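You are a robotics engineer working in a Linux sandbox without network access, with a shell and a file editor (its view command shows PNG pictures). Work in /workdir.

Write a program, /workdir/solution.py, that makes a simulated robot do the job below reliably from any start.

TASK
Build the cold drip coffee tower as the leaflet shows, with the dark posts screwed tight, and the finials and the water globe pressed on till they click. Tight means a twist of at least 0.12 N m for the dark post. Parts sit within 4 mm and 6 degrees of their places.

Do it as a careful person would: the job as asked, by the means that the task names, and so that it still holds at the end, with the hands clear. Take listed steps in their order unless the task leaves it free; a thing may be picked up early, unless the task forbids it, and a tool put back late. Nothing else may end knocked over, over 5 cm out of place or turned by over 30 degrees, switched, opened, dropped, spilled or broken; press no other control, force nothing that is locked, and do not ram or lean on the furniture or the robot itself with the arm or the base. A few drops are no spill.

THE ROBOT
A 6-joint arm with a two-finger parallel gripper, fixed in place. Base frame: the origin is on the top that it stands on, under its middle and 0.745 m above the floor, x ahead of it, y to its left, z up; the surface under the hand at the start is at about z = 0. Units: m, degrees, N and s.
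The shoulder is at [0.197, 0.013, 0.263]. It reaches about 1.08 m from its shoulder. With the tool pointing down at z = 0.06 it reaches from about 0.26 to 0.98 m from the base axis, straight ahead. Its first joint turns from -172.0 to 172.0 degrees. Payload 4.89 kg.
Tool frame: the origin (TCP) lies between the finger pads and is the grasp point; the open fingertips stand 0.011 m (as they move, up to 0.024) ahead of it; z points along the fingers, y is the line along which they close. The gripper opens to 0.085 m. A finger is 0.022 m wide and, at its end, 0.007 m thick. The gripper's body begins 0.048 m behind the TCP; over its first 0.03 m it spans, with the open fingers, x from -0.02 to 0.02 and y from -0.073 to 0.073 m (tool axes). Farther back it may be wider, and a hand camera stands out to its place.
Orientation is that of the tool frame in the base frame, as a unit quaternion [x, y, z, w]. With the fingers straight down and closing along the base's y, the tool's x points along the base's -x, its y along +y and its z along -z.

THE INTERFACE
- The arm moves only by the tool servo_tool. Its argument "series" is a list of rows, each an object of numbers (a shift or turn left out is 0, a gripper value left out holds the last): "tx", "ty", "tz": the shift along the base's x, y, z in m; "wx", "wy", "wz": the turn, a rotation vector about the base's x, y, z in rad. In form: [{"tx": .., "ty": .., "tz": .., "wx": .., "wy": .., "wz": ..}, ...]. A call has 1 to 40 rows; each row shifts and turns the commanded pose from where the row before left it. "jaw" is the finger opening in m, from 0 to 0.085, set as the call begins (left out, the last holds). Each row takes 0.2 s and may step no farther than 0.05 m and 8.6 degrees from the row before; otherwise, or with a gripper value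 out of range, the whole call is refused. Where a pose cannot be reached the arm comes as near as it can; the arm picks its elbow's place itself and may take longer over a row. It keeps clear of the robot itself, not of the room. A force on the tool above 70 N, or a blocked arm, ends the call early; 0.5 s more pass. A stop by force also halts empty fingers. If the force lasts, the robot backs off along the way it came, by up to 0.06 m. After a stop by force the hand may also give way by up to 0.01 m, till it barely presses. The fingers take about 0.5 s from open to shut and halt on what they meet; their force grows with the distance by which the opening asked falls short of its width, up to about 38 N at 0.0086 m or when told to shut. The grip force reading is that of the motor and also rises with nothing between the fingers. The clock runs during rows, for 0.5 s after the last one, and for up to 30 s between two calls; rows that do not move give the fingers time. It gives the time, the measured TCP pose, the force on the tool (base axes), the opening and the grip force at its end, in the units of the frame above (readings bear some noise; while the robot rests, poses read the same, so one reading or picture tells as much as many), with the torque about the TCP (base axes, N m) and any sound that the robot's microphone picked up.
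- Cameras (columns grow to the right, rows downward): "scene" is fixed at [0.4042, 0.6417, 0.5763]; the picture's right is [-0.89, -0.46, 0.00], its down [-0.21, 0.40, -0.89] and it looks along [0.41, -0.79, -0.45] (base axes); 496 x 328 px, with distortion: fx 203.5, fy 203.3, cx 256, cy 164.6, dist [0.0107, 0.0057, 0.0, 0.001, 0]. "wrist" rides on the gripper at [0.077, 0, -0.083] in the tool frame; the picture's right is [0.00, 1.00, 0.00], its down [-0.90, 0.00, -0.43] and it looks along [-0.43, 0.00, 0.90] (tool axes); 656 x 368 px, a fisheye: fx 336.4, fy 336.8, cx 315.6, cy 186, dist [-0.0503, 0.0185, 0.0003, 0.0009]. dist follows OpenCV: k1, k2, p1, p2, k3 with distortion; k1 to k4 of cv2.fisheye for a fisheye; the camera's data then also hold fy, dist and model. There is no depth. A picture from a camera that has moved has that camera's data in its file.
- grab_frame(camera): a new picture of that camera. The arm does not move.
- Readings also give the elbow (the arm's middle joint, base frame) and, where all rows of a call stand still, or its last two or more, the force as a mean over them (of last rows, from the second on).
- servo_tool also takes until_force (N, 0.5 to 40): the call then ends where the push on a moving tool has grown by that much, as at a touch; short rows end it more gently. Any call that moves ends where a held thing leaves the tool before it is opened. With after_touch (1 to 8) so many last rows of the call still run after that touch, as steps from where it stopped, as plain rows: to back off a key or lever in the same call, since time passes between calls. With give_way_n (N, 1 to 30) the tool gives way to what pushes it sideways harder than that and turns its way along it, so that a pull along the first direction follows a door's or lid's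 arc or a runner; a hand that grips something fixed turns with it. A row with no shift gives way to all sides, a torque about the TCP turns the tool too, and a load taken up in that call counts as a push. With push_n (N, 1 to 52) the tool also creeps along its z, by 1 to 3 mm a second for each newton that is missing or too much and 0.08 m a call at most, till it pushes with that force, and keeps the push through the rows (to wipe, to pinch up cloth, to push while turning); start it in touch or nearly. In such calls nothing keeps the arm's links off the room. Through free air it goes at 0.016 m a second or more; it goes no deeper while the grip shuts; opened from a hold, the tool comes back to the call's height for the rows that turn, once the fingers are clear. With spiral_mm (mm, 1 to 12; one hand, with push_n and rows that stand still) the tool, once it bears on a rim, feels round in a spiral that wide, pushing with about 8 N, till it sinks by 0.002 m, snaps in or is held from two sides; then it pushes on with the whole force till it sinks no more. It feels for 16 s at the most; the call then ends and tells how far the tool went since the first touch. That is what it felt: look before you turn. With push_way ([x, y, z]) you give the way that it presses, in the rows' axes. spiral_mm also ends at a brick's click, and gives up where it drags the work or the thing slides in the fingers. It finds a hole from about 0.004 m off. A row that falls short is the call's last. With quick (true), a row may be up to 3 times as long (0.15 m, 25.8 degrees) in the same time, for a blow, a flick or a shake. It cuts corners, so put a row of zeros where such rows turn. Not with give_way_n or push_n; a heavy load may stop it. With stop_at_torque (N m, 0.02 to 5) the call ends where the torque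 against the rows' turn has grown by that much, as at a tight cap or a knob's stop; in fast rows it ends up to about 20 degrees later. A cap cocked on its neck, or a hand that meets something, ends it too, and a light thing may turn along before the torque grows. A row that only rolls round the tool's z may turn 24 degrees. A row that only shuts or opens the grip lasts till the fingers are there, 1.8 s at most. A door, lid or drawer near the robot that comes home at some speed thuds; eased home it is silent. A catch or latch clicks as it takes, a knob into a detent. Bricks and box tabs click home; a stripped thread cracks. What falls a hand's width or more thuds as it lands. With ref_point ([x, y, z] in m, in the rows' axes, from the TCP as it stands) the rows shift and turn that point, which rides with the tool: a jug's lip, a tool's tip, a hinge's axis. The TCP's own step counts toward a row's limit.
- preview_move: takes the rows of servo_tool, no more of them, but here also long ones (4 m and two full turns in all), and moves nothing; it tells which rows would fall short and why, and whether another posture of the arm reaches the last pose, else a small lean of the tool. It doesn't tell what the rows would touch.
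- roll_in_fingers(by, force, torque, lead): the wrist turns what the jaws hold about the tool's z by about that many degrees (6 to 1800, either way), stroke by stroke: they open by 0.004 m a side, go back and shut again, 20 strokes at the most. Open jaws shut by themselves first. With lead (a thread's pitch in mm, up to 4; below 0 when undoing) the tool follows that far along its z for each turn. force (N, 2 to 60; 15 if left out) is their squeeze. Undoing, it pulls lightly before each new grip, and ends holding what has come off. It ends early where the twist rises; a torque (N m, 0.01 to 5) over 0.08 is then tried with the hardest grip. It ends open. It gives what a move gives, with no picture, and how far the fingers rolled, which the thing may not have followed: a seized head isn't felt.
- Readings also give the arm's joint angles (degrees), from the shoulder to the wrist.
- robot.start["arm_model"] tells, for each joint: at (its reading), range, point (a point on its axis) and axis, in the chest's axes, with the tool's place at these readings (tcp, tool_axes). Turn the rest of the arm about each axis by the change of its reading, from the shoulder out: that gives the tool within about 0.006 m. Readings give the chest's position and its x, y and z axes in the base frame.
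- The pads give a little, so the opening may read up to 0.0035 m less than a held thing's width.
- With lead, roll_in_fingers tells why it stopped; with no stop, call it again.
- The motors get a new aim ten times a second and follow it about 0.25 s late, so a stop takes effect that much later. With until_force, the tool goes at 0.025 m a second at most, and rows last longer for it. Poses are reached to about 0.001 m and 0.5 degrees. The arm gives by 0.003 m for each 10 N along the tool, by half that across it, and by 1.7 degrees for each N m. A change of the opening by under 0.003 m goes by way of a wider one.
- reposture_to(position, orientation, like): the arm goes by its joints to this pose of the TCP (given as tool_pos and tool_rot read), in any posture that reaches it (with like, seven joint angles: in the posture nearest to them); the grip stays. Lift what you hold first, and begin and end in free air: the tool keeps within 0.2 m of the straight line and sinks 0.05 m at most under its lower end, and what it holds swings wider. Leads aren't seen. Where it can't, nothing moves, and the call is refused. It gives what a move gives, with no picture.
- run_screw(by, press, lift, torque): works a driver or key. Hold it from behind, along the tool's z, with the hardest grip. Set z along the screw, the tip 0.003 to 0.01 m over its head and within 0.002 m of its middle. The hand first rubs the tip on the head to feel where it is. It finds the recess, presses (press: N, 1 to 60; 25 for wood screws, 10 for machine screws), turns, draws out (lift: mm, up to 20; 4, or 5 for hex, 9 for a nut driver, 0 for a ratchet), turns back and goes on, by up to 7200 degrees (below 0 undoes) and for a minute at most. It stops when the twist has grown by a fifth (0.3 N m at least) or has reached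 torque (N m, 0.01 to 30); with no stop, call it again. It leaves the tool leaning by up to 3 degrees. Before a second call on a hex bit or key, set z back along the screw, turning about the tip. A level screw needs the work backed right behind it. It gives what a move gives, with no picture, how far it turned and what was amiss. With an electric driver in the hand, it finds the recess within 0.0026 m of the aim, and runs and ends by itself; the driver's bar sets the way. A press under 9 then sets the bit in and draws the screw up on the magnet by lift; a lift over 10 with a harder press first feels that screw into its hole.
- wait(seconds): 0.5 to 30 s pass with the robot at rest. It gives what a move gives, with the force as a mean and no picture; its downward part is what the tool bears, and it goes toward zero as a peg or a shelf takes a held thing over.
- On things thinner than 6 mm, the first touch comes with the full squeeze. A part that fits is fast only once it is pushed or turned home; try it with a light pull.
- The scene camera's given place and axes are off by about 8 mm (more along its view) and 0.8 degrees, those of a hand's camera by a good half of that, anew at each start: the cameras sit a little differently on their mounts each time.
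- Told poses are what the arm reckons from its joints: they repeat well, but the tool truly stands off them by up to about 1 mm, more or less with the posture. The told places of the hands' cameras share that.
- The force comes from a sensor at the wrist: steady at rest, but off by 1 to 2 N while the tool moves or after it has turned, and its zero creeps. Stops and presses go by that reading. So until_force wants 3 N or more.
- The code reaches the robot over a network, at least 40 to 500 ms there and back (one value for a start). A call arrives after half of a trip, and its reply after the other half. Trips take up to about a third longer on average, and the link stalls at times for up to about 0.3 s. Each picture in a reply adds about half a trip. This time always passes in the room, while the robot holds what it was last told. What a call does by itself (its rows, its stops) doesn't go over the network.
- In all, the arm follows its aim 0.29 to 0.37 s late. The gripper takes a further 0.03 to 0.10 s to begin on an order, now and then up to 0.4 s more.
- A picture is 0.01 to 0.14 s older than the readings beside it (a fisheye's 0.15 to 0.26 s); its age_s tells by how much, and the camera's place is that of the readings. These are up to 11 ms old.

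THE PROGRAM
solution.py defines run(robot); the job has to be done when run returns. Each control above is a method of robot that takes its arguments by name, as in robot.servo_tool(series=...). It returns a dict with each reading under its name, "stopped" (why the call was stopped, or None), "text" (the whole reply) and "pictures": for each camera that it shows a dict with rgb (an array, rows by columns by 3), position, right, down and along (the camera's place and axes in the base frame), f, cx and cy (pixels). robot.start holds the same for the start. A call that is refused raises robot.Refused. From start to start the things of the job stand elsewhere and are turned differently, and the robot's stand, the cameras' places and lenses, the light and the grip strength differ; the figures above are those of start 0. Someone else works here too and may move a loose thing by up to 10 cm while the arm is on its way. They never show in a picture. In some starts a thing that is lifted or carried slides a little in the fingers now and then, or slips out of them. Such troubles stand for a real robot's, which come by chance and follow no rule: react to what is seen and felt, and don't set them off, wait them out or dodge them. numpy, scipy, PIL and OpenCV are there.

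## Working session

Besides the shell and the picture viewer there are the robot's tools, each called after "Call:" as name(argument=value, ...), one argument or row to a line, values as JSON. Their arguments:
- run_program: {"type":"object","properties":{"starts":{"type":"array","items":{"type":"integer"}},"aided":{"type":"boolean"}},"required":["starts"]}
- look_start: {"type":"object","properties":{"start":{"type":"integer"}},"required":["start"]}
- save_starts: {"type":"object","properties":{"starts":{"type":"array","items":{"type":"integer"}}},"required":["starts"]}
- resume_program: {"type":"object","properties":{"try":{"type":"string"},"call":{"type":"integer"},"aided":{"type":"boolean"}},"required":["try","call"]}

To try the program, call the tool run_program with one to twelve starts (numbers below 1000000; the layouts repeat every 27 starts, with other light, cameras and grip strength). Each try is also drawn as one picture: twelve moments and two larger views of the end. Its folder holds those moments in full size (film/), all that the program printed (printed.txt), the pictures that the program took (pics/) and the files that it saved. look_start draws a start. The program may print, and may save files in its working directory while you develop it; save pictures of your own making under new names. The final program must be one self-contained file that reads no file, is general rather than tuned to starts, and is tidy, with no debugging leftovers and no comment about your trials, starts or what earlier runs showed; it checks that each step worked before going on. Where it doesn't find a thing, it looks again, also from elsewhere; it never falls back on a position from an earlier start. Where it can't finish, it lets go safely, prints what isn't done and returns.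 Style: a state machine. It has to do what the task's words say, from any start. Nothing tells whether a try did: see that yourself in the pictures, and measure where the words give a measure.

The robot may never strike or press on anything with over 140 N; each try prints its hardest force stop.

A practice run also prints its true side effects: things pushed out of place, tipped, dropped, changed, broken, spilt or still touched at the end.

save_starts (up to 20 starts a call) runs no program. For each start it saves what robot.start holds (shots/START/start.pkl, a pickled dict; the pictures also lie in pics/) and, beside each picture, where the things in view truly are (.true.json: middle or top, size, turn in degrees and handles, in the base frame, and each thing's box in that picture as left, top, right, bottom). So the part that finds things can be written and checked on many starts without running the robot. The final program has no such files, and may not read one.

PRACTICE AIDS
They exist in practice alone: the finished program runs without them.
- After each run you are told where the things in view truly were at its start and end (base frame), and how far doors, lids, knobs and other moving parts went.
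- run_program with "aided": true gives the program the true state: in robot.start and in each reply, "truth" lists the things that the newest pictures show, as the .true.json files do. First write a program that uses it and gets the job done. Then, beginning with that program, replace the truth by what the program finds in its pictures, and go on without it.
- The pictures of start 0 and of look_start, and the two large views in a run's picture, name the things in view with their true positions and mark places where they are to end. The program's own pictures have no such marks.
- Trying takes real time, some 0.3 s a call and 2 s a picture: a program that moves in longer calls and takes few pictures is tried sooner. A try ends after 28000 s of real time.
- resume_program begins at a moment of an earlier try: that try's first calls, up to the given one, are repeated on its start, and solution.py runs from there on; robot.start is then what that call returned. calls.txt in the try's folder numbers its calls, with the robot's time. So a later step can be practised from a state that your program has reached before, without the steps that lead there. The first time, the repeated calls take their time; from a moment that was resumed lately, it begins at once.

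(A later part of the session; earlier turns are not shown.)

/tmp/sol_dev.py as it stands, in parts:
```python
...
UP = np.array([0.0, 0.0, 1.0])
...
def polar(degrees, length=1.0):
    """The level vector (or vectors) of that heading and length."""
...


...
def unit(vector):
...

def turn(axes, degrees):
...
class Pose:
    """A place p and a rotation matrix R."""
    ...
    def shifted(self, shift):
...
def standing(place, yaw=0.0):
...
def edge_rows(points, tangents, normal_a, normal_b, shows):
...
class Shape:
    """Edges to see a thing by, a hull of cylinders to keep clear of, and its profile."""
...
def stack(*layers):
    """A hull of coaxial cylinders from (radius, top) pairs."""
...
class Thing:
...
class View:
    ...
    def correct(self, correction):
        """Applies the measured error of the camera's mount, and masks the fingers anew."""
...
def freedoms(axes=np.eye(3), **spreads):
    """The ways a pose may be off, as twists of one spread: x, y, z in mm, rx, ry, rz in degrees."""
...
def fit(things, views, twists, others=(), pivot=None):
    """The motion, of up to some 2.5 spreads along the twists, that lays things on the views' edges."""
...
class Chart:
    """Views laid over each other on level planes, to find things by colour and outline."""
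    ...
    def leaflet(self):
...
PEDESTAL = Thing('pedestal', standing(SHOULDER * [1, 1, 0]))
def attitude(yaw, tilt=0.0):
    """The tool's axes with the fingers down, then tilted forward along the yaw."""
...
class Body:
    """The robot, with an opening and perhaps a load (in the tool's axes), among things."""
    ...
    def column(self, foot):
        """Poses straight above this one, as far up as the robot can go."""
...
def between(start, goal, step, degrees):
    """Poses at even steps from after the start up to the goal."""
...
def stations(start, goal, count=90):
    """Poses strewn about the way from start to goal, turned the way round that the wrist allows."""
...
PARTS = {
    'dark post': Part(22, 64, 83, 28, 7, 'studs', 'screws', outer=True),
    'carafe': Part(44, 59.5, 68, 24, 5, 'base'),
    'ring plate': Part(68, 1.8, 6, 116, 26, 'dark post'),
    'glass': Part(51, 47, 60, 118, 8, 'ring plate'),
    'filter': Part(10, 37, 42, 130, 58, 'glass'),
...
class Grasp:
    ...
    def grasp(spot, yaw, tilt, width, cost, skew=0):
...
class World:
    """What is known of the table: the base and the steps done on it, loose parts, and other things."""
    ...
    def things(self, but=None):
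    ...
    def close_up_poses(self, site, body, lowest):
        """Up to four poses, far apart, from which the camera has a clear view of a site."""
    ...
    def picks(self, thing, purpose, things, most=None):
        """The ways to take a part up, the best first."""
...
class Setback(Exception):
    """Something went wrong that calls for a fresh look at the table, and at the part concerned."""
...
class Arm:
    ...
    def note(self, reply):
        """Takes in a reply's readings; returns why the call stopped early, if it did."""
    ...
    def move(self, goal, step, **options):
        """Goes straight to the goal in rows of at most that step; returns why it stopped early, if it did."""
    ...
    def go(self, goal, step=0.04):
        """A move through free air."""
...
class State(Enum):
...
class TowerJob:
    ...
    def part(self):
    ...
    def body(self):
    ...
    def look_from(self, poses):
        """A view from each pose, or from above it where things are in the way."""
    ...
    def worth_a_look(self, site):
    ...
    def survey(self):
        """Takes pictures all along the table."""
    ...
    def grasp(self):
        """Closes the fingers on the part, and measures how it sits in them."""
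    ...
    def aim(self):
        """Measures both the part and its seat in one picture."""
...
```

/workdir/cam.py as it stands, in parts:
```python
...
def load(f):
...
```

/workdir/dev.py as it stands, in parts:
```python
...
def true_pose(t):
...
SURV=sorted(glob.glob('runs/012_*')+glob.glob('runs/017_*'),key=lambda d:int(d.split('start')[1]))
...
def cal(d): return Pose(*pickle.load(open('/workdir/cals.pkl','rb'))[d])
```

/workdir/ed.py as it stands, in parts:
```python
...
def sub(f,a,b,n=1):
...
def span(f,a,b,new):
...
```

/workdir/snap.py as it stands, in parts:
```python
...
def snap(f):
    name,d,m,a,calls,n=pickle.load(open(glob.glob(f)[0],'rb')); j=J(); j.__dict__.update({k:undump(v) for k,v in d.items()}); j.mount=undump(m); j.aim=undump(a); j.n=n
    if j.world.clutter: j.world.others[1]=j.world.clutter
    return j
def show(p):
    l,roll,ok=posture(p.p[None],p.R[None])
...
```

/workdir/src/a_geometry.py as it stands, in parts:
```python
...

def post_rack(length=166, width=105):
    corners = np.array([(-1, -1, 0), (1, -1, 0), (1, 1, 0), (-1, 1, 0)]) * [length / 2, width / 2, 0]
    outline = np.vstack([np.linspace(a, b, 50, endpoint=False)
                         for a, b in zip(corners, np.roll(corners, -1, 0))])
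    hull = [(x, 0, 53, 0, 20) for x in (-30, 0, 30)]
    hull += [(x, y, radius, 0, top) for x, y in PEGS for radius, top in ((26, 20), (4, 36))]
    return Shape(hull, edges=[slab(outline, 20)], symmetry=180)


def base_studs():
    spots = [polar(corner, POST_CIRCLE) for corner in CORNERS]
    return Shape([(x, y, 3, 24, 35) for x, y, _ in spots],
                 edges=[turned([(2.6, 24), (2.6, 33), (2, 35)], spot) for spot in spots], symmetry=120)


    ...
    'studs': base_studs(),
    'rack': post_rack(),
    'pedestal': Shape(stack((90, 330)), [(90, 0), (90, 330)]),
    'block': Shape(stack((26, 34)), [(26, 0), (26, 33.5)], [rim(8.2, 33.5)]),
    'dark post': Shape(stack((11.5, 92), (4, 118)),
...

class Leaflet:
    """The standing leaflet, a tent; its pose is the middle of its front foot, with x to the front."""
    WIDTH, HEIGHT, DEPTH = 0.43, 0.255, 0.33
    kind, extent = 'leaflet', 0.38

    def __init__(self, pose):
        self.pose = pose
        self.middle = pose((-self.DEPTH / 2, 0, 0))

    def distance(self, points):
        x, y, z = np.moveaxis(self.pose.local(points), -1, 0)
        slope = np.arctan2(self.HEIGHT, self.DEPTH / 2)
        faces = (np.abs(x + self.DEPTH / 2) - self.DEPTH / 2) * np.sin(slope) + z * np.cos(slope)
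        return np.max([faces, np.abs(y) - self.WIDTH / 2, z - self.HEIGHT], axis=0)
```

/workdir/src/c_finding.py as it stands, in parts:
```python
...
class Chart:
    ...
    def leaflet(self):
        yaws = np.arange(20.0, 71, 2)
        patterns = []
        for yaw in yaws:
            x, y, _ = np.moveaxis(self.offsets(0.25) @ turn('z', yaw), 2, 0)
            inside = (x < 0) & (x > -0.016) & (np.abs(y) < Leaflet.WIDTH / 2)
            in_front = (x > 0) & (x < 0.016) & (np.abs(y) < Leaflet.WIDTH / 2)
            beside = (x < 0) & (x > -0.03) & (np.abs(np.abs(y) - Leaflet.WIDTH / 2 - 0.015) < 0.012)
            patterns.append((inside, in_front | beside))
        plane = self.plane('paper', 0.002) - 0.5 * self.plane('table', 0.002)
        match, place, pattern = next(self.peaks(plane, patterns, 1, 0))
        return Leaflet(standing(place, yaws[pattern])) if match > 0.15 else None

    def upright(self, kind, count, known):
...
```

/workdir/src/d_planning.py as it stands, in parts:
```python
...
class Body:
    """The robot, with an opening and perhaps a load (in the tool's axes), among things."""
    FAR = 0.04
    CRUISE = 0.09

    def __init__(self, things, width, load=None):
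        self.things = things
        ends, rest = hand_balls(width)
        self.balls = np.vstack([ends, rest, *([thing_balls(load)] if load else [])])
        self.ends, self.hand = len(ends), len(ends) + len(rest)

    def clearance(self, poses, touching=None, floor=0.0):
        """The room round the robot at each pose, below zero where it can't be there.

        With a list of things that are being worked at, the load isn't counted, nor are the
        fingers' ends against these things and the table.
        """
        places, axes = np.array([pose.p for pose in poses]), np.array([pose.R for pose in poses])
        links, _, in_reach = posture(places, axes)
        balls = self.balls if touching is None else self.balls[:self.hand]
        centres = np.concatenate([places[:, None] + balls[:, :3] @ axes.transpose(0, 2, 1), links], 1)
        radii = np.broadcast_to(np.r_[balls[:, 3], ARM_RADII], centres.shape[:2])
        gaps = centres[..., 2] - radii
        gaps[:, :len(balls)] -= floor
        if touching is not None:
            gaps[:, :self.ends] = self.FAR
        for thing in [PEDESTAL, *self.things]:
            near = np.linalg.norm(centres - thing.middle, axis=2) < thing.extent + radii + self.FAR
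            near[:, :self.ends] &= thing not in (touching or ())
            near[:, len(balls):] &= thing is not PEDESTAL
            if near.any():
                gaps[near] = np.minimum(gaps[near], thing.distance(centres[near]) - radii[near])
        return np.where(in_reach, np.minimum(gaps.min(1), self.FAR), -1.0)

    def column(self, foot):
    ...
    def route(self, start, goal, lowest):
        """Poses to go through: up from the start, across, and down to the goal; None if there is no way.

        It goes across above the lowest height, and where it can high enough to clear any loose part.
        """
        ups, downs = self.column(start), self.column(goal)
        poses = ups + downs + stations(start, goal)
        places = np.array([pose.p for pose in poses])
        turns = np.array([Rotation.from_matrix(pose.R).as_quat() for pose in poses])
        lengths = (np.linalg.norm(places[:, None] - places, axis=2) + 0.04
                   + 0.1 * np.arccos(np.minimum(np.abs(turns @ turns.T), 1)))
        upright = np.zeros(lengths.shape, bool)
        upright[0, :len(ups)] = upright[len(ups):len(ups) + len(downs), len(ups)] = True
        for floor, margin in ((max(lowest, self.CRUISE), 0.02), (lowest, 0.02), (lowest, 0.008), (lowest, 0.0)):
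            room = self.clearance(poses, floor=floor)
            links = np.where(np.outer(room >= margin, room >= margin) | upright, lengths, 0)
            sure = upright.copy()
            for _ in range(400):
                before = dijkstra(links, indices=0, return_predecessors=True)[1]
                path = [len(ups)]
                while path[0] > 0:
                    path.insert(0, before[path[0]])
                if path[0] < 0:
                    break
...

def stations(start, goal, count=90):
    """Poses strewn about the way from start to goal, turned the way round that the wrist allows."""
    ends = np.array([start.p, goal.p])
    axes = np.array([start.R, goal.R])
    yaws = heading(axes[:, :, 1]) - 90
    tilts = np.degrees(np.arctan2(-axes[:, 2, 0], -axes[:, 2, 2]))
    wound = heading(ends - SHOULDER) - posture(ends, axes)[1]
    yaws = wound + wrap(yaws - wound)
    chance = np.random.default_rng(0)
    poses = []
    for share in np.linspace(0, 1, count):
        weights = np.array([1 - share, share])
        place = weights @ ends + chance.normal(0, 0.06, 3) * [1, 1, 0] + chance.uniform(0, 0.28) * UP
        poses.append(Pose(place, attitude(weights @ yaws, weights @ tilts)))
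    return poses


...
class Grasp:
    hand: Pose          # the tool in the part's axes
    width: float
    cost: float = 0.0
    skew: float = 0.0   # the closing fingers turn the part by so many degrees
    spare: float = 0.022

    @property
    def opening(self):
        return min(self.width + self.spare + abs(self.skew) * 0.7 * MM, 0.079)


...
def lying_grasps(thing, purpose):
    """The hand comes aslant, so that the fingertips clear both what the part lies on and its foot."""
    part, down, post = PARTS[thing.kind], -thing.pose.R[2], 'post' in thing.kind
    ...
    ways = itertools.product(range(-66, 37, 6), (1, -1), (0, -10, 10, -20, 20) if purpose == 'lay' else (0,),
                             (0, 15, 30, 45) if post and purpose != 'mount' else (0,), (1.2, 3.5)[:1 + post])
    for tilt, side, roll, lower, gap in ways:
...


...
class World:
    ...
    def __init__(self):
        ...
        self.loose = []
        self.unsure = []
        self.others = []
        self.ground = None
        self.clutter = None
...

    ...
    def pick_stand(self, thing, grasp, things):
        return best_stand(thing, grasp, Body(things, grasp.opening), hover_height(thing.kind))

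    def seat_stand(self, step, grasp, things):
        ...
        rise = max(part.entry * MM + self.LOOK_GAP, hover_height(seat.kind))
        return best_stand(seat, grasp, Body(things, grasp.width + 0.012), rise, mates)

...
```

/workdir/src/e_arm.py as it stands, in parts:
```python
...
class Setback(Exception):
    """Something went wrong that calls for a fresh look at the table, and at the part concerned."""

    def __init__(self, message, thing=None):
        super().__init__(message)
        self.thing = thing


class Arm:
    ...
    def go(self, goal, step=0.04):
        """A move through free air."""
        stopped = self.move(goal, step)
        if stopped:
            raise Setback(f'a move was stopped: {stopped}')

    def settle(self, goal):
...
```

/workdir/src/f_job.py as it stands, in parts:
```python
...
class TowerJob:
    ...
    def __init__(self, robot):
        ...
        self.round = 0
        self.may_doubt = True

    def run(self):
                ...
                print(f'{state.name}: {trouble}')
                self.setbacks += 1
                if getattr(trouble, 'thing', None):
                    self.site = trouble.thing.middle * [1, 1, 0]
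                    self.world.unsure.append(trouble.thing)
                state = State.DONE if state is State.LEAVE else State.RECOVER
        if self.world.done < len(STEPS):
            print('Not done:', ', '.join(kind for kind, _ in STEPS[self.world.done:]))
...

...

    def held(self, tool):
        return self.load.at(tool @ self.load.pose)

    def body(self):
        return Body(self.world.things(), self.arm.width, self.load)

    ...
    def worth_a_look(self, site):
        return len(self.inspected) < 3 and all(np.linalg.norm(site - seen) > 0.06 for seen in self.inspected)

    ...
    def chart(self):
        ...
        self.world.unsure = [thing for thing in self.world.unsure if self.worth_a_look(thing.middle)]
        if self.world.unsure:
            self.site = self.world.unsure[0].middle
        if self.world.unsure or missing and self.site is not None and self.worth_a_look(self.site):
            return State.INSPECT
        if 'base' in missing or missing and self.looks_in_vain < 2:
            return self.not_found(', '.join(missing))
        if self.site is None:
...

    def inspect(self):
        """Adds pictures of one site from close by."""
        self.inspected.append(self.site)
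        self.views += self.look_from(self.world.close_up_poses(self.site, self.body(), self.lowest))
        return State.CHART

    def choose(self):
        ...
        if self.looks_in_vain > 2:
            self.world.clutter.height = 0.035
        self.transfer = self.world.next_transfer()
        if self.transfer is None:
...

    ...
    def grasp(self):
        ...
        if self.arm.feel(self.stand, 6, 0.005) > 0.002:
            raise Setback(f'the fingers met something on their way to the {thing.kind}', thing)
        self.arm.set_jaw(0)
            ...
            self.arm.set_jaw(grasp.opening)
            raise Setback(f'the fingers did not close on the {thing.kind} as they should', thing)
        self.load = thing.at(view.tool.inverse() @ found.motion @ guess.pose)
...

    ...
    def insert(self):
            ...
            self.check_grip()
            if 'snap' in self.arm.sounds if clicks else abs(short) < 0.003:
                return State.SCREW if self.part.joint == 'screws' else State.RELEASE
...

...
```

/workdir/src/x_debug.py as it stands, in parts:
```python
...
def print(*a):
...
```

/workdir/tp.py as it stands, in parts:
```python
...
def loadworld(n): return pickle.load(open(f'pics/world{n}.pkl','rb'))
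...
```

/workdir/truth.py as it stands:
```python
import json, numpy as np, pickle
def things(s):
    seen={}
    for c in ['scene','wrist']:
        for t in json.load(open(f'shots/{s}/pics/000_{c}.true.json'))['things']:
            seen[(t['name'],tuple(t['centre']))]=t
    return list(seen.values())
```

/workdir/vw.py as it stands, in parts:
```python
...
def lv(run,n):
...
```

```bash
cd /workdir; cat ed.py; python - <<'E'
from ed import *
# leaflet, pillar, pedestal
span(A,'class Leaflet:','    return np.max([faces, np.abs(y) - self.WIDTH / 2, z - self.HEIGHT], axis=0)\n','''XXX''') if False else None
s=open(A).read()
i=s.index('class Leaflet:')
s=s[:i]+'''def box_distance(points, low, high):
    """The signed distance of points from the box between two corners."""
    beyond = np.maximum(low - points, points - high)
    return np.linalg.norm(np.maximum(beyond, 0), axis=-1) + np.minimum(beyond.max(-1), 0)


class Leaflet:
    """The leaflet on its prop, and the room's pillar, which stands somewhere behind it.

    Its pose is the middle of its front foot, with x to the front.
    """
    kind, extent = 'leaflet', 0.7
    HALF_WIDTH, HEIGHT, SETBACK = 0.21, 0.2655, 0.153

    def __init__(self, pose):
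        self.pose = pose
        self.middle = pose((-0.2, 0, 0.4))

    def distance(self, points):
        local = self.pose.local(points)
        x, y, z = np.moveaxis(local, -1, 0)
        slope = np.arctan2(self.HEIGHT, self.SETBACK)
        faces = (np.abs(x + self.SETBACK) - self.SETBACK) * np.sin(slope) + z * np.cos(slope)
        tent = np.max([faces, np.abs(y) - self.HALF_WIDTH, z - self.HEIGHT], axis=0) - 0.002
        return np.minimum(tent, box_distance(local, (-0.33, -0.13, 0), (-0.22, 0.13, 1.2)))


class Mounting:
    """The robot's own mounting plate, and the mast on it, from which the arm keeps well away."""
    middle, extent = np.array([0, -0.05, 0.4]), 0.6

    def distance(self, points):
        return np.minimum(box_distance(points, (-0.11, -0.21, 0), (0.157, 0.137, 0.1)),
                          box_distance(points, (-0.15, -0.23, 0), (-0.03, -0.11, 1.2)))
'''
s=s.replace('''def base_studs():''','''def leaflet_board():
    """The outline of the leaflet's face, which leans back by 30 degrees."""
    corners = np.array([(-2.7, -210, 4.6), (-2.7, 210, 4.6), (-153, 210, 265.5), (-153, -210, 265.5)])
    outline = traced(corners)
    along, facing = unit(np.roll(outline, -1, 0) - outline), turn('y', 60) @ UP
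    return Shape(stack((260, 266)), edges=[edge_rows(outline, along, facing, facing, True)])


def base_studs():''')
s=s.replace('''def post_rack(length=166, width=105):
    corners = np.array([(-1, -1, 0), (1, -1, 0), (1, 1, 0), (-1, 1, 0)]) * [length / 2, width / 2, 0]
    outline = np.vstack([np.linspace(a, b, 50, endpoint=False)
                         for a, b in zip(corners, np.roll(corners, -1, 0))])
''','''def traced(corners):
    """Points all round a polygon."""
    return np.vstack([np.linspace(a, b, 50, endpoint=False) for a, b in zip(corners, np.roll(corners, -1, 0))])


def post_rack(length=166, width=105):
    outline = traced(np.array([(-1, -1, 0), (1, -1, 0), (1, 1, 0), (-1, 1, 0)]) * [length / 2, width / 2, 0])
''')
s=s.replace("""    'rack': post_rack(),
""","""    'rack': post_rack(),
    'board': leaflet_board(),
""")
open(A,'w').write(s)
sub(C,'''            inside = (x < 0) & (x > -0.016) & (np.abs(y) < Leaflet.WIDTH / 2)
            in_front = (x > 0) & (x < 0.016) & (np.abs(y) < Leaflet.WIDTH / 2)
            beside = (x < 0) & (x > -0.03) & (np.abs(np.abs(y) - Leaflet.WIDTH / 2 - 0.015) < 0.012)
''','''            inside = (x < 0) & (x > -0.016) & (np.abs(y) < Leaflet.HALF_WIDTH)
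            in_front = (x > 0) & (x < 0.016) & (np.abs(y) < Leaflet.HALF_WIDTH)
            beside = (x < 0) & (x > -0.03) & (np.abs(np.abs(y) - Leaflet.HALF_WIDTH - 0.018) < 0.012)
''')
sub(C,'''        return Leaflet(standing(place, yaws[pattern])) if match > 0.15 else None
''','''        board = Thing('board', standing(place, yaws[pattern]))
        for spread in (6, 2):
            board.pose = fit([board], self.views, freedoms(x=spread, y=spread, rz=spread / 6)).motion @ board.pose
        return Leaflet(board.pose) if match > 0.15 else None
''')
E
cat > t28.py <<'E'
from vw import *
for d in SURV+['023_start12','023_start19','023_start20']:
    if d in SURV: raw=survey(d)[:5]; vs=survey(d,cal(d))[:5]
    else: raw=[lv(d,n) for n in range(1,6)]; vs=[lv(d,n) for n in range(1,6)]; m=Pose(*lv(d,12).d['mount']); [v.correct(m) for v in vs]
    o=[]
    for V in (raw,vs):
        lf=Chart(V).leaflet(); o+=[lf.pose.p[:2].round(4),(lf.pose.p@turn('z',-45))[:2].round(4),round(float(lf.pose.yaw),2),round(fit([Thing('board',lf.pose)],V,freedoms(x=.1)).score,2)]
    print(d,*o)
E
python t28.py
```

```text
A,B,C,D,E,F,X=['/workdir/src/%s.py'%n for n in 'a_geometry b_vision c_finding d_planning e_arm f_job x_debug'.split()]
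def sub(f,a,b,n=1):
    s=open(f).read(); assert s.count(a)>=1,(f,a); assert n==0 or s.count(a)==1,('many',f,a); open(f,'w').write(s.replace(a,b))
def span(f,a,b,new):
    s=open(f).read(); i=s.index(a); j=s.index(b,i+1) if b else len(s); open(f,'w').write(s[:i]+new+s[j:])
runs/017_start0 [ 0.5397 -0.2877] [0.585  0.1782] 44.28 0.77 [ 0.5386 -0.2937] [0.5885 0.1731] 44.32 0.88
runs/012_start1 [ 0.4752 -0.2278] [0.4971 0.1749] 44.93 0.79 [ 0.4737 -0.2319] [0.4989 0.171 ] 45.06 0.81
runs/017_start2 [ 0.5497 -0.3065] [0.6054 0.1719] 44.6 0.84 [ 0.5436 -0.3035] [0.599  0.1697] 45.04 0.86
runs/017_start3 [ 0.5349 -0.2991] [0.5897 0.1667] 45.03 0.85 [ 0.5418 -0.2967] [0.5929 0.1733] 45.15 0.89
runs/017_start4 [ 0.5612 -0.291 ] [0.6026 0.1911] 44.07 0.82 [ 0.5654 -0.2973] [0.61   0.1896] 43.69 0.89
runs/017_start5 [ 0.546  -0.2843] [0.5871 0.185 ] 40.4 0.81 [ 0.5373 -0.2834] [0.5804 0.1796] 40.49 0.89
runs/017_start6 [ 0.5133 -0.2726] [0.5557 0.1702] 45.16 0.81 [ 0.51   -0.2677] [0.5499 0.1713] 45.1 0.83
runs/012_start7 [ 0.4567 -0.1886] [0.4563 0.1896] 46.24 0.61 [ 0.4551 -0.1979] [0.4618 0.1819] 46.34 0.84
runs/017_start8 [ 0.5482 -0.3077] [0.6052 0.17  ] 45.8 0.68 [ 0.5513 -0.3095] [0.6087 0.171 ] 45.91 0.88
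runs/017_start9 [ 0.5461 -0.3034] [0.6007 0.1716] 44.71 0.74 [ 0.5461 -0.3034] [0.6007 0.1716] 44.97 0.84
runs/017_start10 [ 0.5093 -0.2654] [0.5478 0.1725] 46.64 0.75 [ 0.5091 -0.2674] [0.5491 0.1709] 45.11 0.86
runs/012_start11 [ 0.5498 -0.2975] [0.5991 0.1784] 45.21 0.7 [ 0.5448 -0.3035] [0.5998 0.1706] 45.14 0.87
runs/017_start12 [ 0.4316 -0.3396] [0.5453 0.0651] 45.01 0.8 [ 0.4397 -0.3383] [0.5501 0.0717] 45.02 0.81
runs/017_start13 [ 0.5674 -0.2853] [0.6029 0.1994] 45.5 0.86 [ 0.5639 -0.2921] [0.6052 0.1922] 46.02 0.9
runs/017_start14 [ 0.5904 -0.3472] [0.6629 0.172 ] 44.8 0.83 [ 0.5875 -0.3474] [0.6611 0.1698] 44.97 0.87
023_start12 [ 0.4315 -0.3401] [0.5456 0.0646] 44.88 0.8 [ 0.4392 -0.3386] [0.55   0.0712] 44.94 0.82
023_start19 [ 0.5508 -0.2872] [0.5925 0.1864] 44.91 0.79 [ 0.5482 -0.2898] [0.5926 0.1827] 45.06 0.87
023_start20 [ 0.456  -0.3487] [0.569  0.0758] 44.71 0.87 [ 0.4534 -0.3493] [0.5676 0.0736] 44.55 0.87
```

```bash
cd /workdir; python - <<'E'
from ed import *
sub(D,'''    """The robot, with an opening and perhaps a load (in the tool's axes), among things."""
    FAR = 0.04
    CRUISE = 0.09

    def __init__(self, things, width, load=None):
        self.things = things
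''','''    """The robot, with an opening and perhaps a load (in the tool's axes), among things.

    It also keeps away from snags, the poses at which it has met something unforeseen.
    """
    FAR = 0.04
    CRUISE = 0.09

    def __init__(self, things, snags, width, load=None):
        self.things, self.snags = things, snags
''')
sub(D,"for thing in [PEDESTAL, *self.things]:","for thing in [PEDESTAL, Mounting(), *self.things]:")
sub(D,'''        return np.where(in_reach, np.minimum(gaps.min(1), self.FAR), -1.0)
''','''        room = np.minimum(gaps.min(1), self.FAR)
        for snag in self.snags:
            apart = np.linalg.norm(places - snag.p, axis=1) + 0.07 * np.linalg.norm(axes - snag.R, axis=(1, 2))
            room = np.minimum(room, apart - 0.015)
        return np.where(in_reach, room, -1.0)
''')
sub(D,'''        It goes across above the lowest height, and where it can high enough to clear any loose part.
        """
        ups, downs = self.column(start), self.column(goal)
        poses = ups + downs + stations(start, goal)
''','''        Where it can, it goes across above the lowest height, and high enough to clear any loose part.
        """
        ups, downs = self.column(start), self.column(goal)
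        poses = ups + downs + stations(start, goal)
''')
sub(D,'''        for floor, margin in ((max(lowest, self.CRUISE), 0.02), (lowest, 0.02), (lowest, 0.008), (lowest, 0.0)):
''','''        for floor, margin in ((max(lowest, self.CRUISE), 0.02), (lowest, 0.02), (lowest, 0.008),
                              (lowest / 3, 0.008), (0.0, 0.008), (0.0, 0.0)):
''')
sub(D,'def stations(start, goal, count=90):','def stations(start, goal, count=80):')
sub(D,'''    for share in np.linspace(0, 1, count):
        weights = np.array([1 - share, share])
        place = weights @ ends + chance.normal(0, 0.06, 3) * [1, 1, 0] + chance.uniform(0, 0.28) * UP
        poses.append(Pose(place, attitude(weights @ yaws, weights @ tilts)))
''','''    for wild, share in itertools.product((False, True), np.linspace(0, 1, count)):
        weights = np.array([1 - share, share])
        aside = chance.normal(0, 0.13 if wild else 0.06, 3) * [1, 1, 0] + chance.uniform(0, 0.28) * UP
        yaw, tilt = weights @ yaws + wild * chance.normal(0, 25), weights @ tilts * (1 - wild * chance.random())
        poses.append(Pose(weights @ ends + aside, attitude(yaw, tilt)))
''')
sub(D,"    skew: float = 0.0   #","    skew: int = 0       #")
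sub(D,"(0, 15, 30, 45) if post","(0, 15, 30, 45, 60) if post")
sub(D,"        self.unsure = []\n","        self.unsure = []\n        self.snags = []\n")
sub(D,"Body(things, grasp.opening)","Body(things, self.snags, grasp.opening)")
sub(D,"Body(things, grasp.width + 0.012)","Body(things, self.snags, grasp.width + 0.012)")
sub(F,"Body(self.world.things(), self.arm.width, self.load)","Body(self.world.things(), self.world.snags, self.arm.width, self.load)")
E
cat tp.py tl.py
```

```text
from dev import *
def loadworld(n): return pickle.load(open(f'pics/world{n}.pkl','rb'))
def tilt(R): return np.degrees(np.arctan2(-R[2,0],-R[2,2]))
def sim(n):
    w=loadworld(n); t0=time.time(); at=Pose(w.base.pose.p+UP*.25,attitude(0)); out=[]
    while w.done<len(STEPS):
        t=w.next_transfer()
        if not t: out.append('STUCK '+STEPS[w.done][0]); break
        th=w.things(t.thing); k=t.thing.kind
        pk=w.pick_stand(t.thing,t.grasp,th); hov=pk.tool.shifted(UP*hover_height(k))
        r=Body(w.things(),t.grasp.opening).route(at,hov,0)
        if not r: out.append('NOROUTE-to '+k)
        pl=w.pick_stand(t.thing.at(t.spot),t.grasp,th) if t.spot else w.seat_stand(w.done,t.grasp,th)
        goal=pl.tool.shifted(UP*(w.LOOK_GAP+(0 if t.spot else PARTS[k].entry*MM)))
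        r=Body(th,t.grasp.width,t.thing.at(t.grasp.hand.inverse())).route(pk.tool,goal,0)
        if not r: out.append('NOROUTE '+k)
        at=pl.tool.shifted(UP*hover_height(k)); tl=tilt(t.grasp.hand.R)
        if t.spot: out.append('shift%d %s t%.0f x%.0f m%.1f/%.1f->%s'%(w.done,k,tl,t.grasp.hand.p[0]*1000,pk.merit,pl.merit,t.spot.p[:2].round(2))); t.thing.pose=t.spot
        else:
            if abs(tl)>1 or min(pk.merit,pl.merit)<.3 or len(r or [])>4: out.append('%s t%.0f m%.1f/%.1f n%d'%(k,tl,pk.merit,pl.merit,len(r or [])))
            w.loose.remove(t.thing); w.done+=1
    print(n,'%.0fs'%(time.time()-t0),' | '.join(out),flush=True)
if __name__=='__main__':
    for n in range(int(sys.argv[1]),15,2): sim(n)
from tp import *
import copy
def sim(n,rng):
    w0=loadworld(n); order=[]
    while w0.done<len(STEPS):
        t=w0.next_transfer()
        if t.spot: t.thing.pose=t.spot; continue
        k=t.thing.kind
        if k in('finial','valve','pale post','dark post','filter') and (k in('valve',) or rng.random()<.4):
            w=copy.deepcopy(w0); th=w.loose[w0.loose.index(t.thing)]; others=w.things(th)
            for _ in range(200):
                lean={'valve':rng.choice([68,68,90]),'filter':112}.get(k,90); P=leaning((0,0,0),rng.uniform(0,360),lean)
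                P=P.shifted(th.pose.p*[1,1,0]+rng.normal(0,.05 if 'post' in k else .02,3)*[1,1,0]-P(UP*th.shape.height/2)*[1,1,0])
                P=P.shifted(-P(th.shape.edges[:,:3])[:,2].min()*UP)
                if 'post' in k and min(o.distance(P(UP*.06)) for o in others if o.kind=='rack')<0: P=P.shifted(.0201*UP)
                if min(o.distance(P(th.shape.edges[::20,:3])).min() for o in others)>0 and Chart.at(w.ground,P.p)>0: break
            th.pose=P; w.loose=[o for o in w.loose if o.kind!=k or o is th or ('post' in k and rng.random()<0)]
            t0=time.time(); out=[]; at=Pose(w.base.pose.p+UP*.4,attitude(0)); cu=len(w.close_up_poses(th.middle,Body(w.things(),.085),.15 if 'post' in k else .09))
            for i in range(4):
                u=w.shifting(th,w.done) if not (m:=w.mounting(th,w.done,w.things(th))) else m
                if not u: out.append('STUCK '+str(sorted([(round(float(o.distance(th.pose(th.shape.edges[::9,:3])).min()),3),o.kind) for o in w.things(th)])[:2])+' picks %d'%len(w.picks(th,'lay',w.things(th)))); break
                oth=w.things(th); pk=w.pick_stand(th,u.grasp,oth)
                if not Body(w.things(),u.grasp.opening).route(at,pk.tool.shifted(UP*hover_height(k)),0): out.append('NOROUTE-to')
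                pl=w.pick_stand(th.at(u.spot),u.grasp,oth) if u.spot else w.seat_stand(w.done,u.grasp,oth)
                goal=pl.tool.shifted(UP*(w.LOOK_GAP+(0 if u.spot else PARTS[k].entry*MM)))
                if not Body(oth,u.grasp.width,th.at(u.grasp.hand.inverse())).route(pk.tool,goal,0): out.append('NOROUTE')
                at=pl.tool.shifted(UP*hover_height(k))
                out.append('%s t%.0f>%.0f m%.1f/%.1f'%('mount' if not u.spot else 'lay' if u.spot.lean>1 else 'stand',tilt(pk.tool.R),tilt(pl.tool.R),pk.merit,pl.merit))
                if not u.spot: break
                th.pose=u.spot
            print(n,k,np.round(P.p,2),'r%.2f rel%.0f'%(np.linalg.norm(P.p[:2]-[.06,0]),wrap(P.yaw-heading(P.p-SHOULDER))),'cu',cu,'%.0fs'%(time.time()-t0),' | '.join(out),flush=True)
        w0.loose.remove(t.thing); w0.done+=1
for n in range(int(sys.argv[1]),15,2): sim(n,np.random.default_rng(n))
```

```bash
cd /workdir; python - <<'E'
from ed import *
sub(E,'''    """Something went wrong that calls for a fresh look at the table, and at the part concerned."""

    def __init__(self, message, thing=None):
        super().__init__(message)
        self.thing = thing
''','''    """Something went wrong that calls for a fresh look; it may name a part, and a pose to keep away from."""

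    def __init__(self, message, thing=None, snag=None):
        super().__init__(message)
        self.thing, self.snag = thing, snag
''')
sub(E,'''        """A move through free air."""
        stopped = self.move(goal, step)
        if stopped:
            raise Setback(f'a move was stopped: {stopped}')
''','''        """A move through free air; if something is in its way, the tool backs off as it came."""
        start, stopped, snag = self.aim, self.move(goal, step), None
        if stopped and 'left the tool' not in stopped:
            snag = self.pose
            self.move(between(snag, start, 0.05, 15)[0], 0.02)
        if stopped:
            raise Setback(f'a move was stopped: {stopped}', snag=snag)
''')
sub(F,'''                self.setbacks += 1
                if getattr(trouble, 'thing', None):
                    self.site = trouble.thing.middle * [1, 1, 0]
                    self.world.unsure.append(trouble.thing)
                state = State.DONE if state is State.LEAVE else State.RECOVER
''','''                self.note(trouble)
                state = State.DONE if state is State.LEAVE else State.RECOVER
''')
sub(F,'''    def held(self, tool):''','''    def note(self, trouble):
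        self.setbacks += 1
        if getattr(trouble, 'thing', None):
            self.site = trouble.thing.middle * [1, 1, 0]
            self.world.unsure.append(trouble.thing)
        if getattr(trouble, 'snag', None):
            self.world.snags.append(trouble.snag)

    def held(self, tool):''')
sub(F,"return len(self.inspected) < 3 and","return len(self.inspected) < 4 and")
sub(F,'''        if self.world.unsure:
            self.site = self.world.unsure[0].middle
        if self.world.unsure or missing and self.site is not None and self.worth_a_look(self.site):
            return State.INSPECT
        if 'base' in missing or missing and self.looks_in_vain < 2:
''','''        if self.world.unsure or (missing and self.site is not None and self.worth_a_look(self.site)):
            self.inspected.append(self.world.unsure[0].middle if self.world.unsure else self.site)
            return State.INSPECT
        if 'base' in missing or (missing and self.looks_in_vain < 2):
''')
sub(F,'''        self.inspected.append(self.site)
        self.views += self.look_from(self.world.close_up_poses(self.site, self.body(), self.lowest))
''','''        self.views += self.look_from(self.world.close_up_poses(self.inspected[-1], self.body(), self.lowest))
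''')
sub(F,'''            self.world.clutter.height = 0.035
''','''            self.world.clutter.height, self.world.snags = 0.035, []
''')
sub(F,"""on their way to the {thing.kind}', thing)""","""on their way to the {thing.kind}', thing, self.stand)""")
sub(F,"""as they should', thing)""","""as they should', thing, self.stand)""")
sub(F,'''            self.may_doubt = True
        self.arm.go(self.arm.aim.shifted(0.02''','''            self.may_doubt, self.world.snags = True, []
        self.arm.go(self.arm.aim.shifted(0.02''')
sub(F,"""            if 'snap' in self.arm.sounds if clicks else abs(short) < 0.003:""","""            if ('snap' in self.arm.sounds) if clicks else (abs(short) < 0.003):""")
import re
for f in ('tp.py','tl.py'):
    s=open(f).read(); s=re.sub(r'Body\((w\.things\(\)|th|oth),',r'Body(\1,[],',s); s=s.replace("def loadworld(n): return pickle.load(open(f'pics/world{n}.pkl','rb'))","def loadworld(n):\n    w=pickle.load(open(f'pics/world{n}.pkl','rb')); w.snags=[]; return w"); open(f,'w').write(s)
s=open('snap.py').read().replace("    return j\n","    j.world.__dict__.setdefault('snags',[]); j.world.leaflet.__init__(j.world.leaflet.pose); j.world.others[0]=j.world.leaflet\n    return j\n"); open('snap.py','w').write(s)
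E
cat t6.py | head -30; (python t6.py 0 > /tmp/t6a.txt; python tp.py 0 > /tmp/tp0.txt) 2>&1 & (python t6.py 1 > /tmp/t6b.txt; python tp.py 1 > /tmp/tp1.txt) 2>&1; wait; cat /tmp/t6a.txt /tmp/t6b.txt | cut -c1-250; cat /tmp/tp0.txt /tmp/tp1.txt
```

```text
from dev import *
for d in SURV[int(sys.argv[1])::2]:
    V=survey(d,cal(d)); T=truths(V); t0=time.time(); w=World(); w.leaflet=Chart(V[:5]).leaflet(); w.find_tower(Chart(V))
    miss=w.update(V[:5],None,None)
    out=[]
    for c in w.loose:
        e,kk=min((np.linalg.norm((c.pose.p-p.p)[:2]),q) for q,p in T)
        if not(kk==c.kind and e<0.004): out.append('%s %.2f%s'%(c.kind,c.score,'?' if e>0.03 else '!%s%.0f'%(kk,e*1000)))
    print(d[9:],'missing',miss,'%.0fs'%(time.time()-t0),*out,flush=True)
    pickle.dump(w,open('pics/world%s.pkl'%d.split('start')[1],'wb'))
start0 missing [] 10s finial 1.38? dark post 1.24? globe 1.20?
start2 missing [] 9s finial 1.38? dark post 1.17? globe 1.16?
start4 missing [] 9s finial 1.39? globe 1.17? dark post 1.11?
start6 missing [] 10s finial 1.34? globe 1.21? dark post 1.08?
start8 missing [] 9s finial 1.34? dark post 1.25? globe 1.20?
start10 missing [] 9s finial 1.37? dark post 1.23? globe 1.14?
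start12 missing [] 9s finial 1.34? globe 1.20? dark post 1.01?
start14 missing [] 9s finial 1.34? globe 1.20? dark post 1.19?
start1 missing [] 10s finial 1.36? dark post 1.19? globe 1.14?
start3 missing [] 9s finial 1.25? dark post 1.22? globe 1.10?
start5 missing [] 9s finial 1.36? globe 1.19? dark post 1.10?
start7 missing [] 9s finial 1.33? globe 1.18? dark post 1.01?
start9 missing [] 9s finial 1.39? globe 1.13? dark post 1.10?
start11 missing [] 9s finial 1.38? dark post 1.12? globe 1.08?
start13 missing [] 9s finial 1.38? globe 1.18? dark post 1.00?
0 8s shift5 valve plate t24 x53 m1.0/0.9->[ 0.87 -0.27] | finial t8 m0.8/1.0 n3 | valve t8 m1.0/0.7 n4
2 8s shift0 valve plate t6 x56 m1.0/0.9->[0.54 0.15] | shift2 dark post t8 x-1 m0.7/1.0->[ 0.81 -0.29] | finial t8 m0.5/1.0 n4
4 9s shift5 valve plate t-12 x59 m0.7/0.9->[ 0.89 -0.23] | glass t-8 m1.0/1.0 n3 | finial t8 m0.9/1.0 n3 | valve t16 m0.9/0.8 n4
6 7s shift0 valve plate t-0 x62 m1.0/0.8->[0.6  0.15] | globe t-8 m1.0/1.0 n3
8 8s shift0 valve plate t-30 x69 m0.2/0.7->[0.66 0.06] | carafe t-8 m0.7/0.7 n3 | finial t16 m0.7/1.0 n4 | valve t-8 m0.8/0.8 n3
10 8s shift0 valve plate t6 x46 m1.0/0.7->[ 0.86 -0.3 ] | finial t8 m0.7/1.0 n3 | valve t-8 m0.0/0.8 n3 | globe t-8 m1.0/1.0 n3
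12 7s shift0 valve plate t-0 x44 m1.0/0.5->[0.38 0.18] | finial t-8 m1.0/1.0 n3 | finial t-8 m0.8/1.0 n4 | valve t8 m1.0/0.8 n4 | globe t-8 m1.0/1.0 n4
14 9s shift0 valve plate t12 x49 m0.9/0.8->[0.69 0.01] | shift2 dark post t8 x-1 m0.7/1.0->[ 0.74 -0.29] | finial t8 m0.7/1.0 n4 | finial t16 m0.6/1.0 n3 | valve t-8 m1.0/0.8 n4
1 7s shift0 valve plate t-0 x54 m1.0/0.8->[0.48 0.1 ] | glass t-8 m0.9/1.0 n3 | finial t8 m0.7/1.0 n3 | globe t-8 m1.0/1.0 n4
3 9s shift0 valve plate t-18 x51 m0.7/0.6->[0.57 0.16] | shift2 dark post t16 x-2 m0.6/1.0->[ 0.81 -0.29] | pale post t8 m1.0/1.0 n3 | finial t16 m0.5/1.0 n3 | finial t16 m0.8/1.0 n3
5 9s shift0 valve plate t24 x71 m0.7/0.7->[0.69 0.03] | shift2 dark post t16 x-2 m0.7/0.9->[ 0.69 -0.33] | pale post t8 m1.0/1.0 n3 | finial t8 m0.7/1.0 n4 | valve t16 m-0.1/0.8 n4 | globe t-8 m1.0/1.0 n3
7 8s finial t-8 m0.9/1.0 n4 | finial t-16 m0.9/1.0 n4 | valve t8 m0.9/0.7 n4 | globe t-24 m1.0/1.0 n3
9 7s shift0 valve plate t-12 x49 m0.7/0.8->[0.39 0.13] | finial t8 m0.7/1.0 n3 | valve t16 m0.4/0.8 n4
11 9s shift0 valve plate t36 x69 m0.3/0.3->[0.5  0.24] | shift2 dark post t8 x-1 m0.8/1.0->[ 0.83 -0.17] | filter t-8 m0.8/0.7 n3
13 6s shift0 valve plate t30 x73 m0.6/0.7->[0.56 0.18]
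```

```bash
cd /workdir; cat > t29.py <<'E'
from dev import *
from truth import things
R=[]
for s in range(27):
    T=things(s); T=T if isinstance(T,list) else list(T.values())
    o={}
    for t in T:
        k,p=true_pose(t); o[k]=max(o.get(k,0),np.linalg.norm(p.p[:2]-[.06,0]))
    R.append((s,{k:round(float(v),3) for k,v in o.items() if v>.9 and k in PARTS}))
print(*R,sep='\n')
w=World()
for kind in ('valve plate','valve','finial'):
  for r in np.arange(.98,1.2,.02):
    out=''
    for yaw in range(0,120 if 'plate' in kind else 1,8):
        t=Thing(kind,standing(np.array([.06,0,0])+polar(-20,r),160+yaw)); p=w.picks(t,'stand',[])
        out+=' %4s'%('%.1f'%p[0].merit if p else '-')
    print(kind,'%.2f'%r,out)
E
python t29.py
```

```text
(0, {'valve plate': 1.052, 'valve': 0.94})
(1, {'valve plate': 0.964})
(2, {'valve plate': 0.989, 'dark post': 0.913})
(3, {'pale post': 0.913, 'valve plate': 1.011, 'dark post': 0.938})
(4, {'valve plate': 1.002})
(5, {'pale post': 0.915, 'valve plate': 0.989, 'valve': 0.951, 'dark post': 0.937})
(6, {'valve plate': 0.97})
(7, {})
(8, {'valve plate': 1.035})
(9, {'valve plate': 0.994, 'valve': 0.939})
(10, {'valve plate': 0.98})
(11, {'valve plate': 1.04, 'dark post': 0.901})
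(12, {'valve plate': 0.931, 'valve': 0.912})
(13, {'valve plate': 1.035})
(14, {'valve plate': 1.008, 'dark post': 0.915})
(15, {'valve plate': 0.957})
(16, {'valve plate': 0.956})
(17, {'valve plate': 1.01})
(18, {'valve plate': 0.973})
(19, {'valve plate': 0.996, 'valve': 0.997})
(20, {'valve plate': 0.922})
(21, {'valve plate': 1.047})
(22, {'valve plate': 1.008})
(23, {'valve plate': 0.954})
(24, {'pale post': 0.917, 'valve plate': 1.04, 'dark post': 0.936})
(25, {'valve plate': 1.024})
(26, {'pale post': 0.908, 'valve plate': 0.994, 'dark post': 0.922})
valve plate 0.98  -0.3 -0.3 -0.4 -0.4 -0.5 -0.6 -0.9 -1.3 -1.3 -0.9 -0.6 -0.5 -0.4 -0.3 -0.3
valve plate 1.00  -0.5 -0.5 -0.5 -0.8 -0.9 -1.0 -1.3 -2.0 -2.1 -1.3 -0.9 -0.8 -0.7 -0.5 -0.5
valve plate 1.02  -0.8 -0.8 -0.9 -0.9 -1.3 -1.5 -2.0 -3.1 -3.2 -2.0 -1.5 -1.2 -1.1 -0.9 -0.8
valve plate 1.04  -1.2 -1.2 -1.2 -1.3 -1.6 -2.1 -2.7 -4.4 -4.4 -3.2 -2.1 -1.6 -1.3 -1.2 -1.2
valve plate 1.06  -1.5 -1.6 -1.6 -1.7 -2.1 -2.7 -5.0    -    - -4.9 -3.2 -2.1 -2.0 -1.6 -1.5
valve plate 1.08  -2.0 -2.0 -2.0 -2.6 -3.1 -4.9    -    -    -    - -4.9 -3.2 -2.6 -2.1 -2.0
valve plate 1.10  -2.5 -2.6 -2.7 -3.2    -    -    -    -    -    -    -    -    - -3.7 -2.6
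valve plate 1.12     -    -    -    -    -    -    -    -    -    -    -    -    -    -    -
valve plate 1.14     -    -    -    -    -    -    -    -    -    -    -    -    -    -    -
valve plate 1.16     -    -    -    -    -    -    -    -    -    -    -    -    -    -    -
valve plate 1.18     -    -    -    -    -    -    -    -    -    -    -    -    -    -    -
valve 0.98   0.0
valve 1.00  -0.5
valve 1.02     -
valve 1.04     -
valve 1.06     -
valve 1.08     -
valve 1.10     -
valve 1.12     -
valve 1.14     -
valve 1.16     -
valve 1.18     -
finial 0.98   0.0
finial 1.00  -0.5
finial 1.02     -
finial 1.04     -
finial 1.06     -
finial 1.08     -
finial 1.10     -
finial 1.12     -
finial 1.14     -
finial 1.16     -
finial 1.18     -
```

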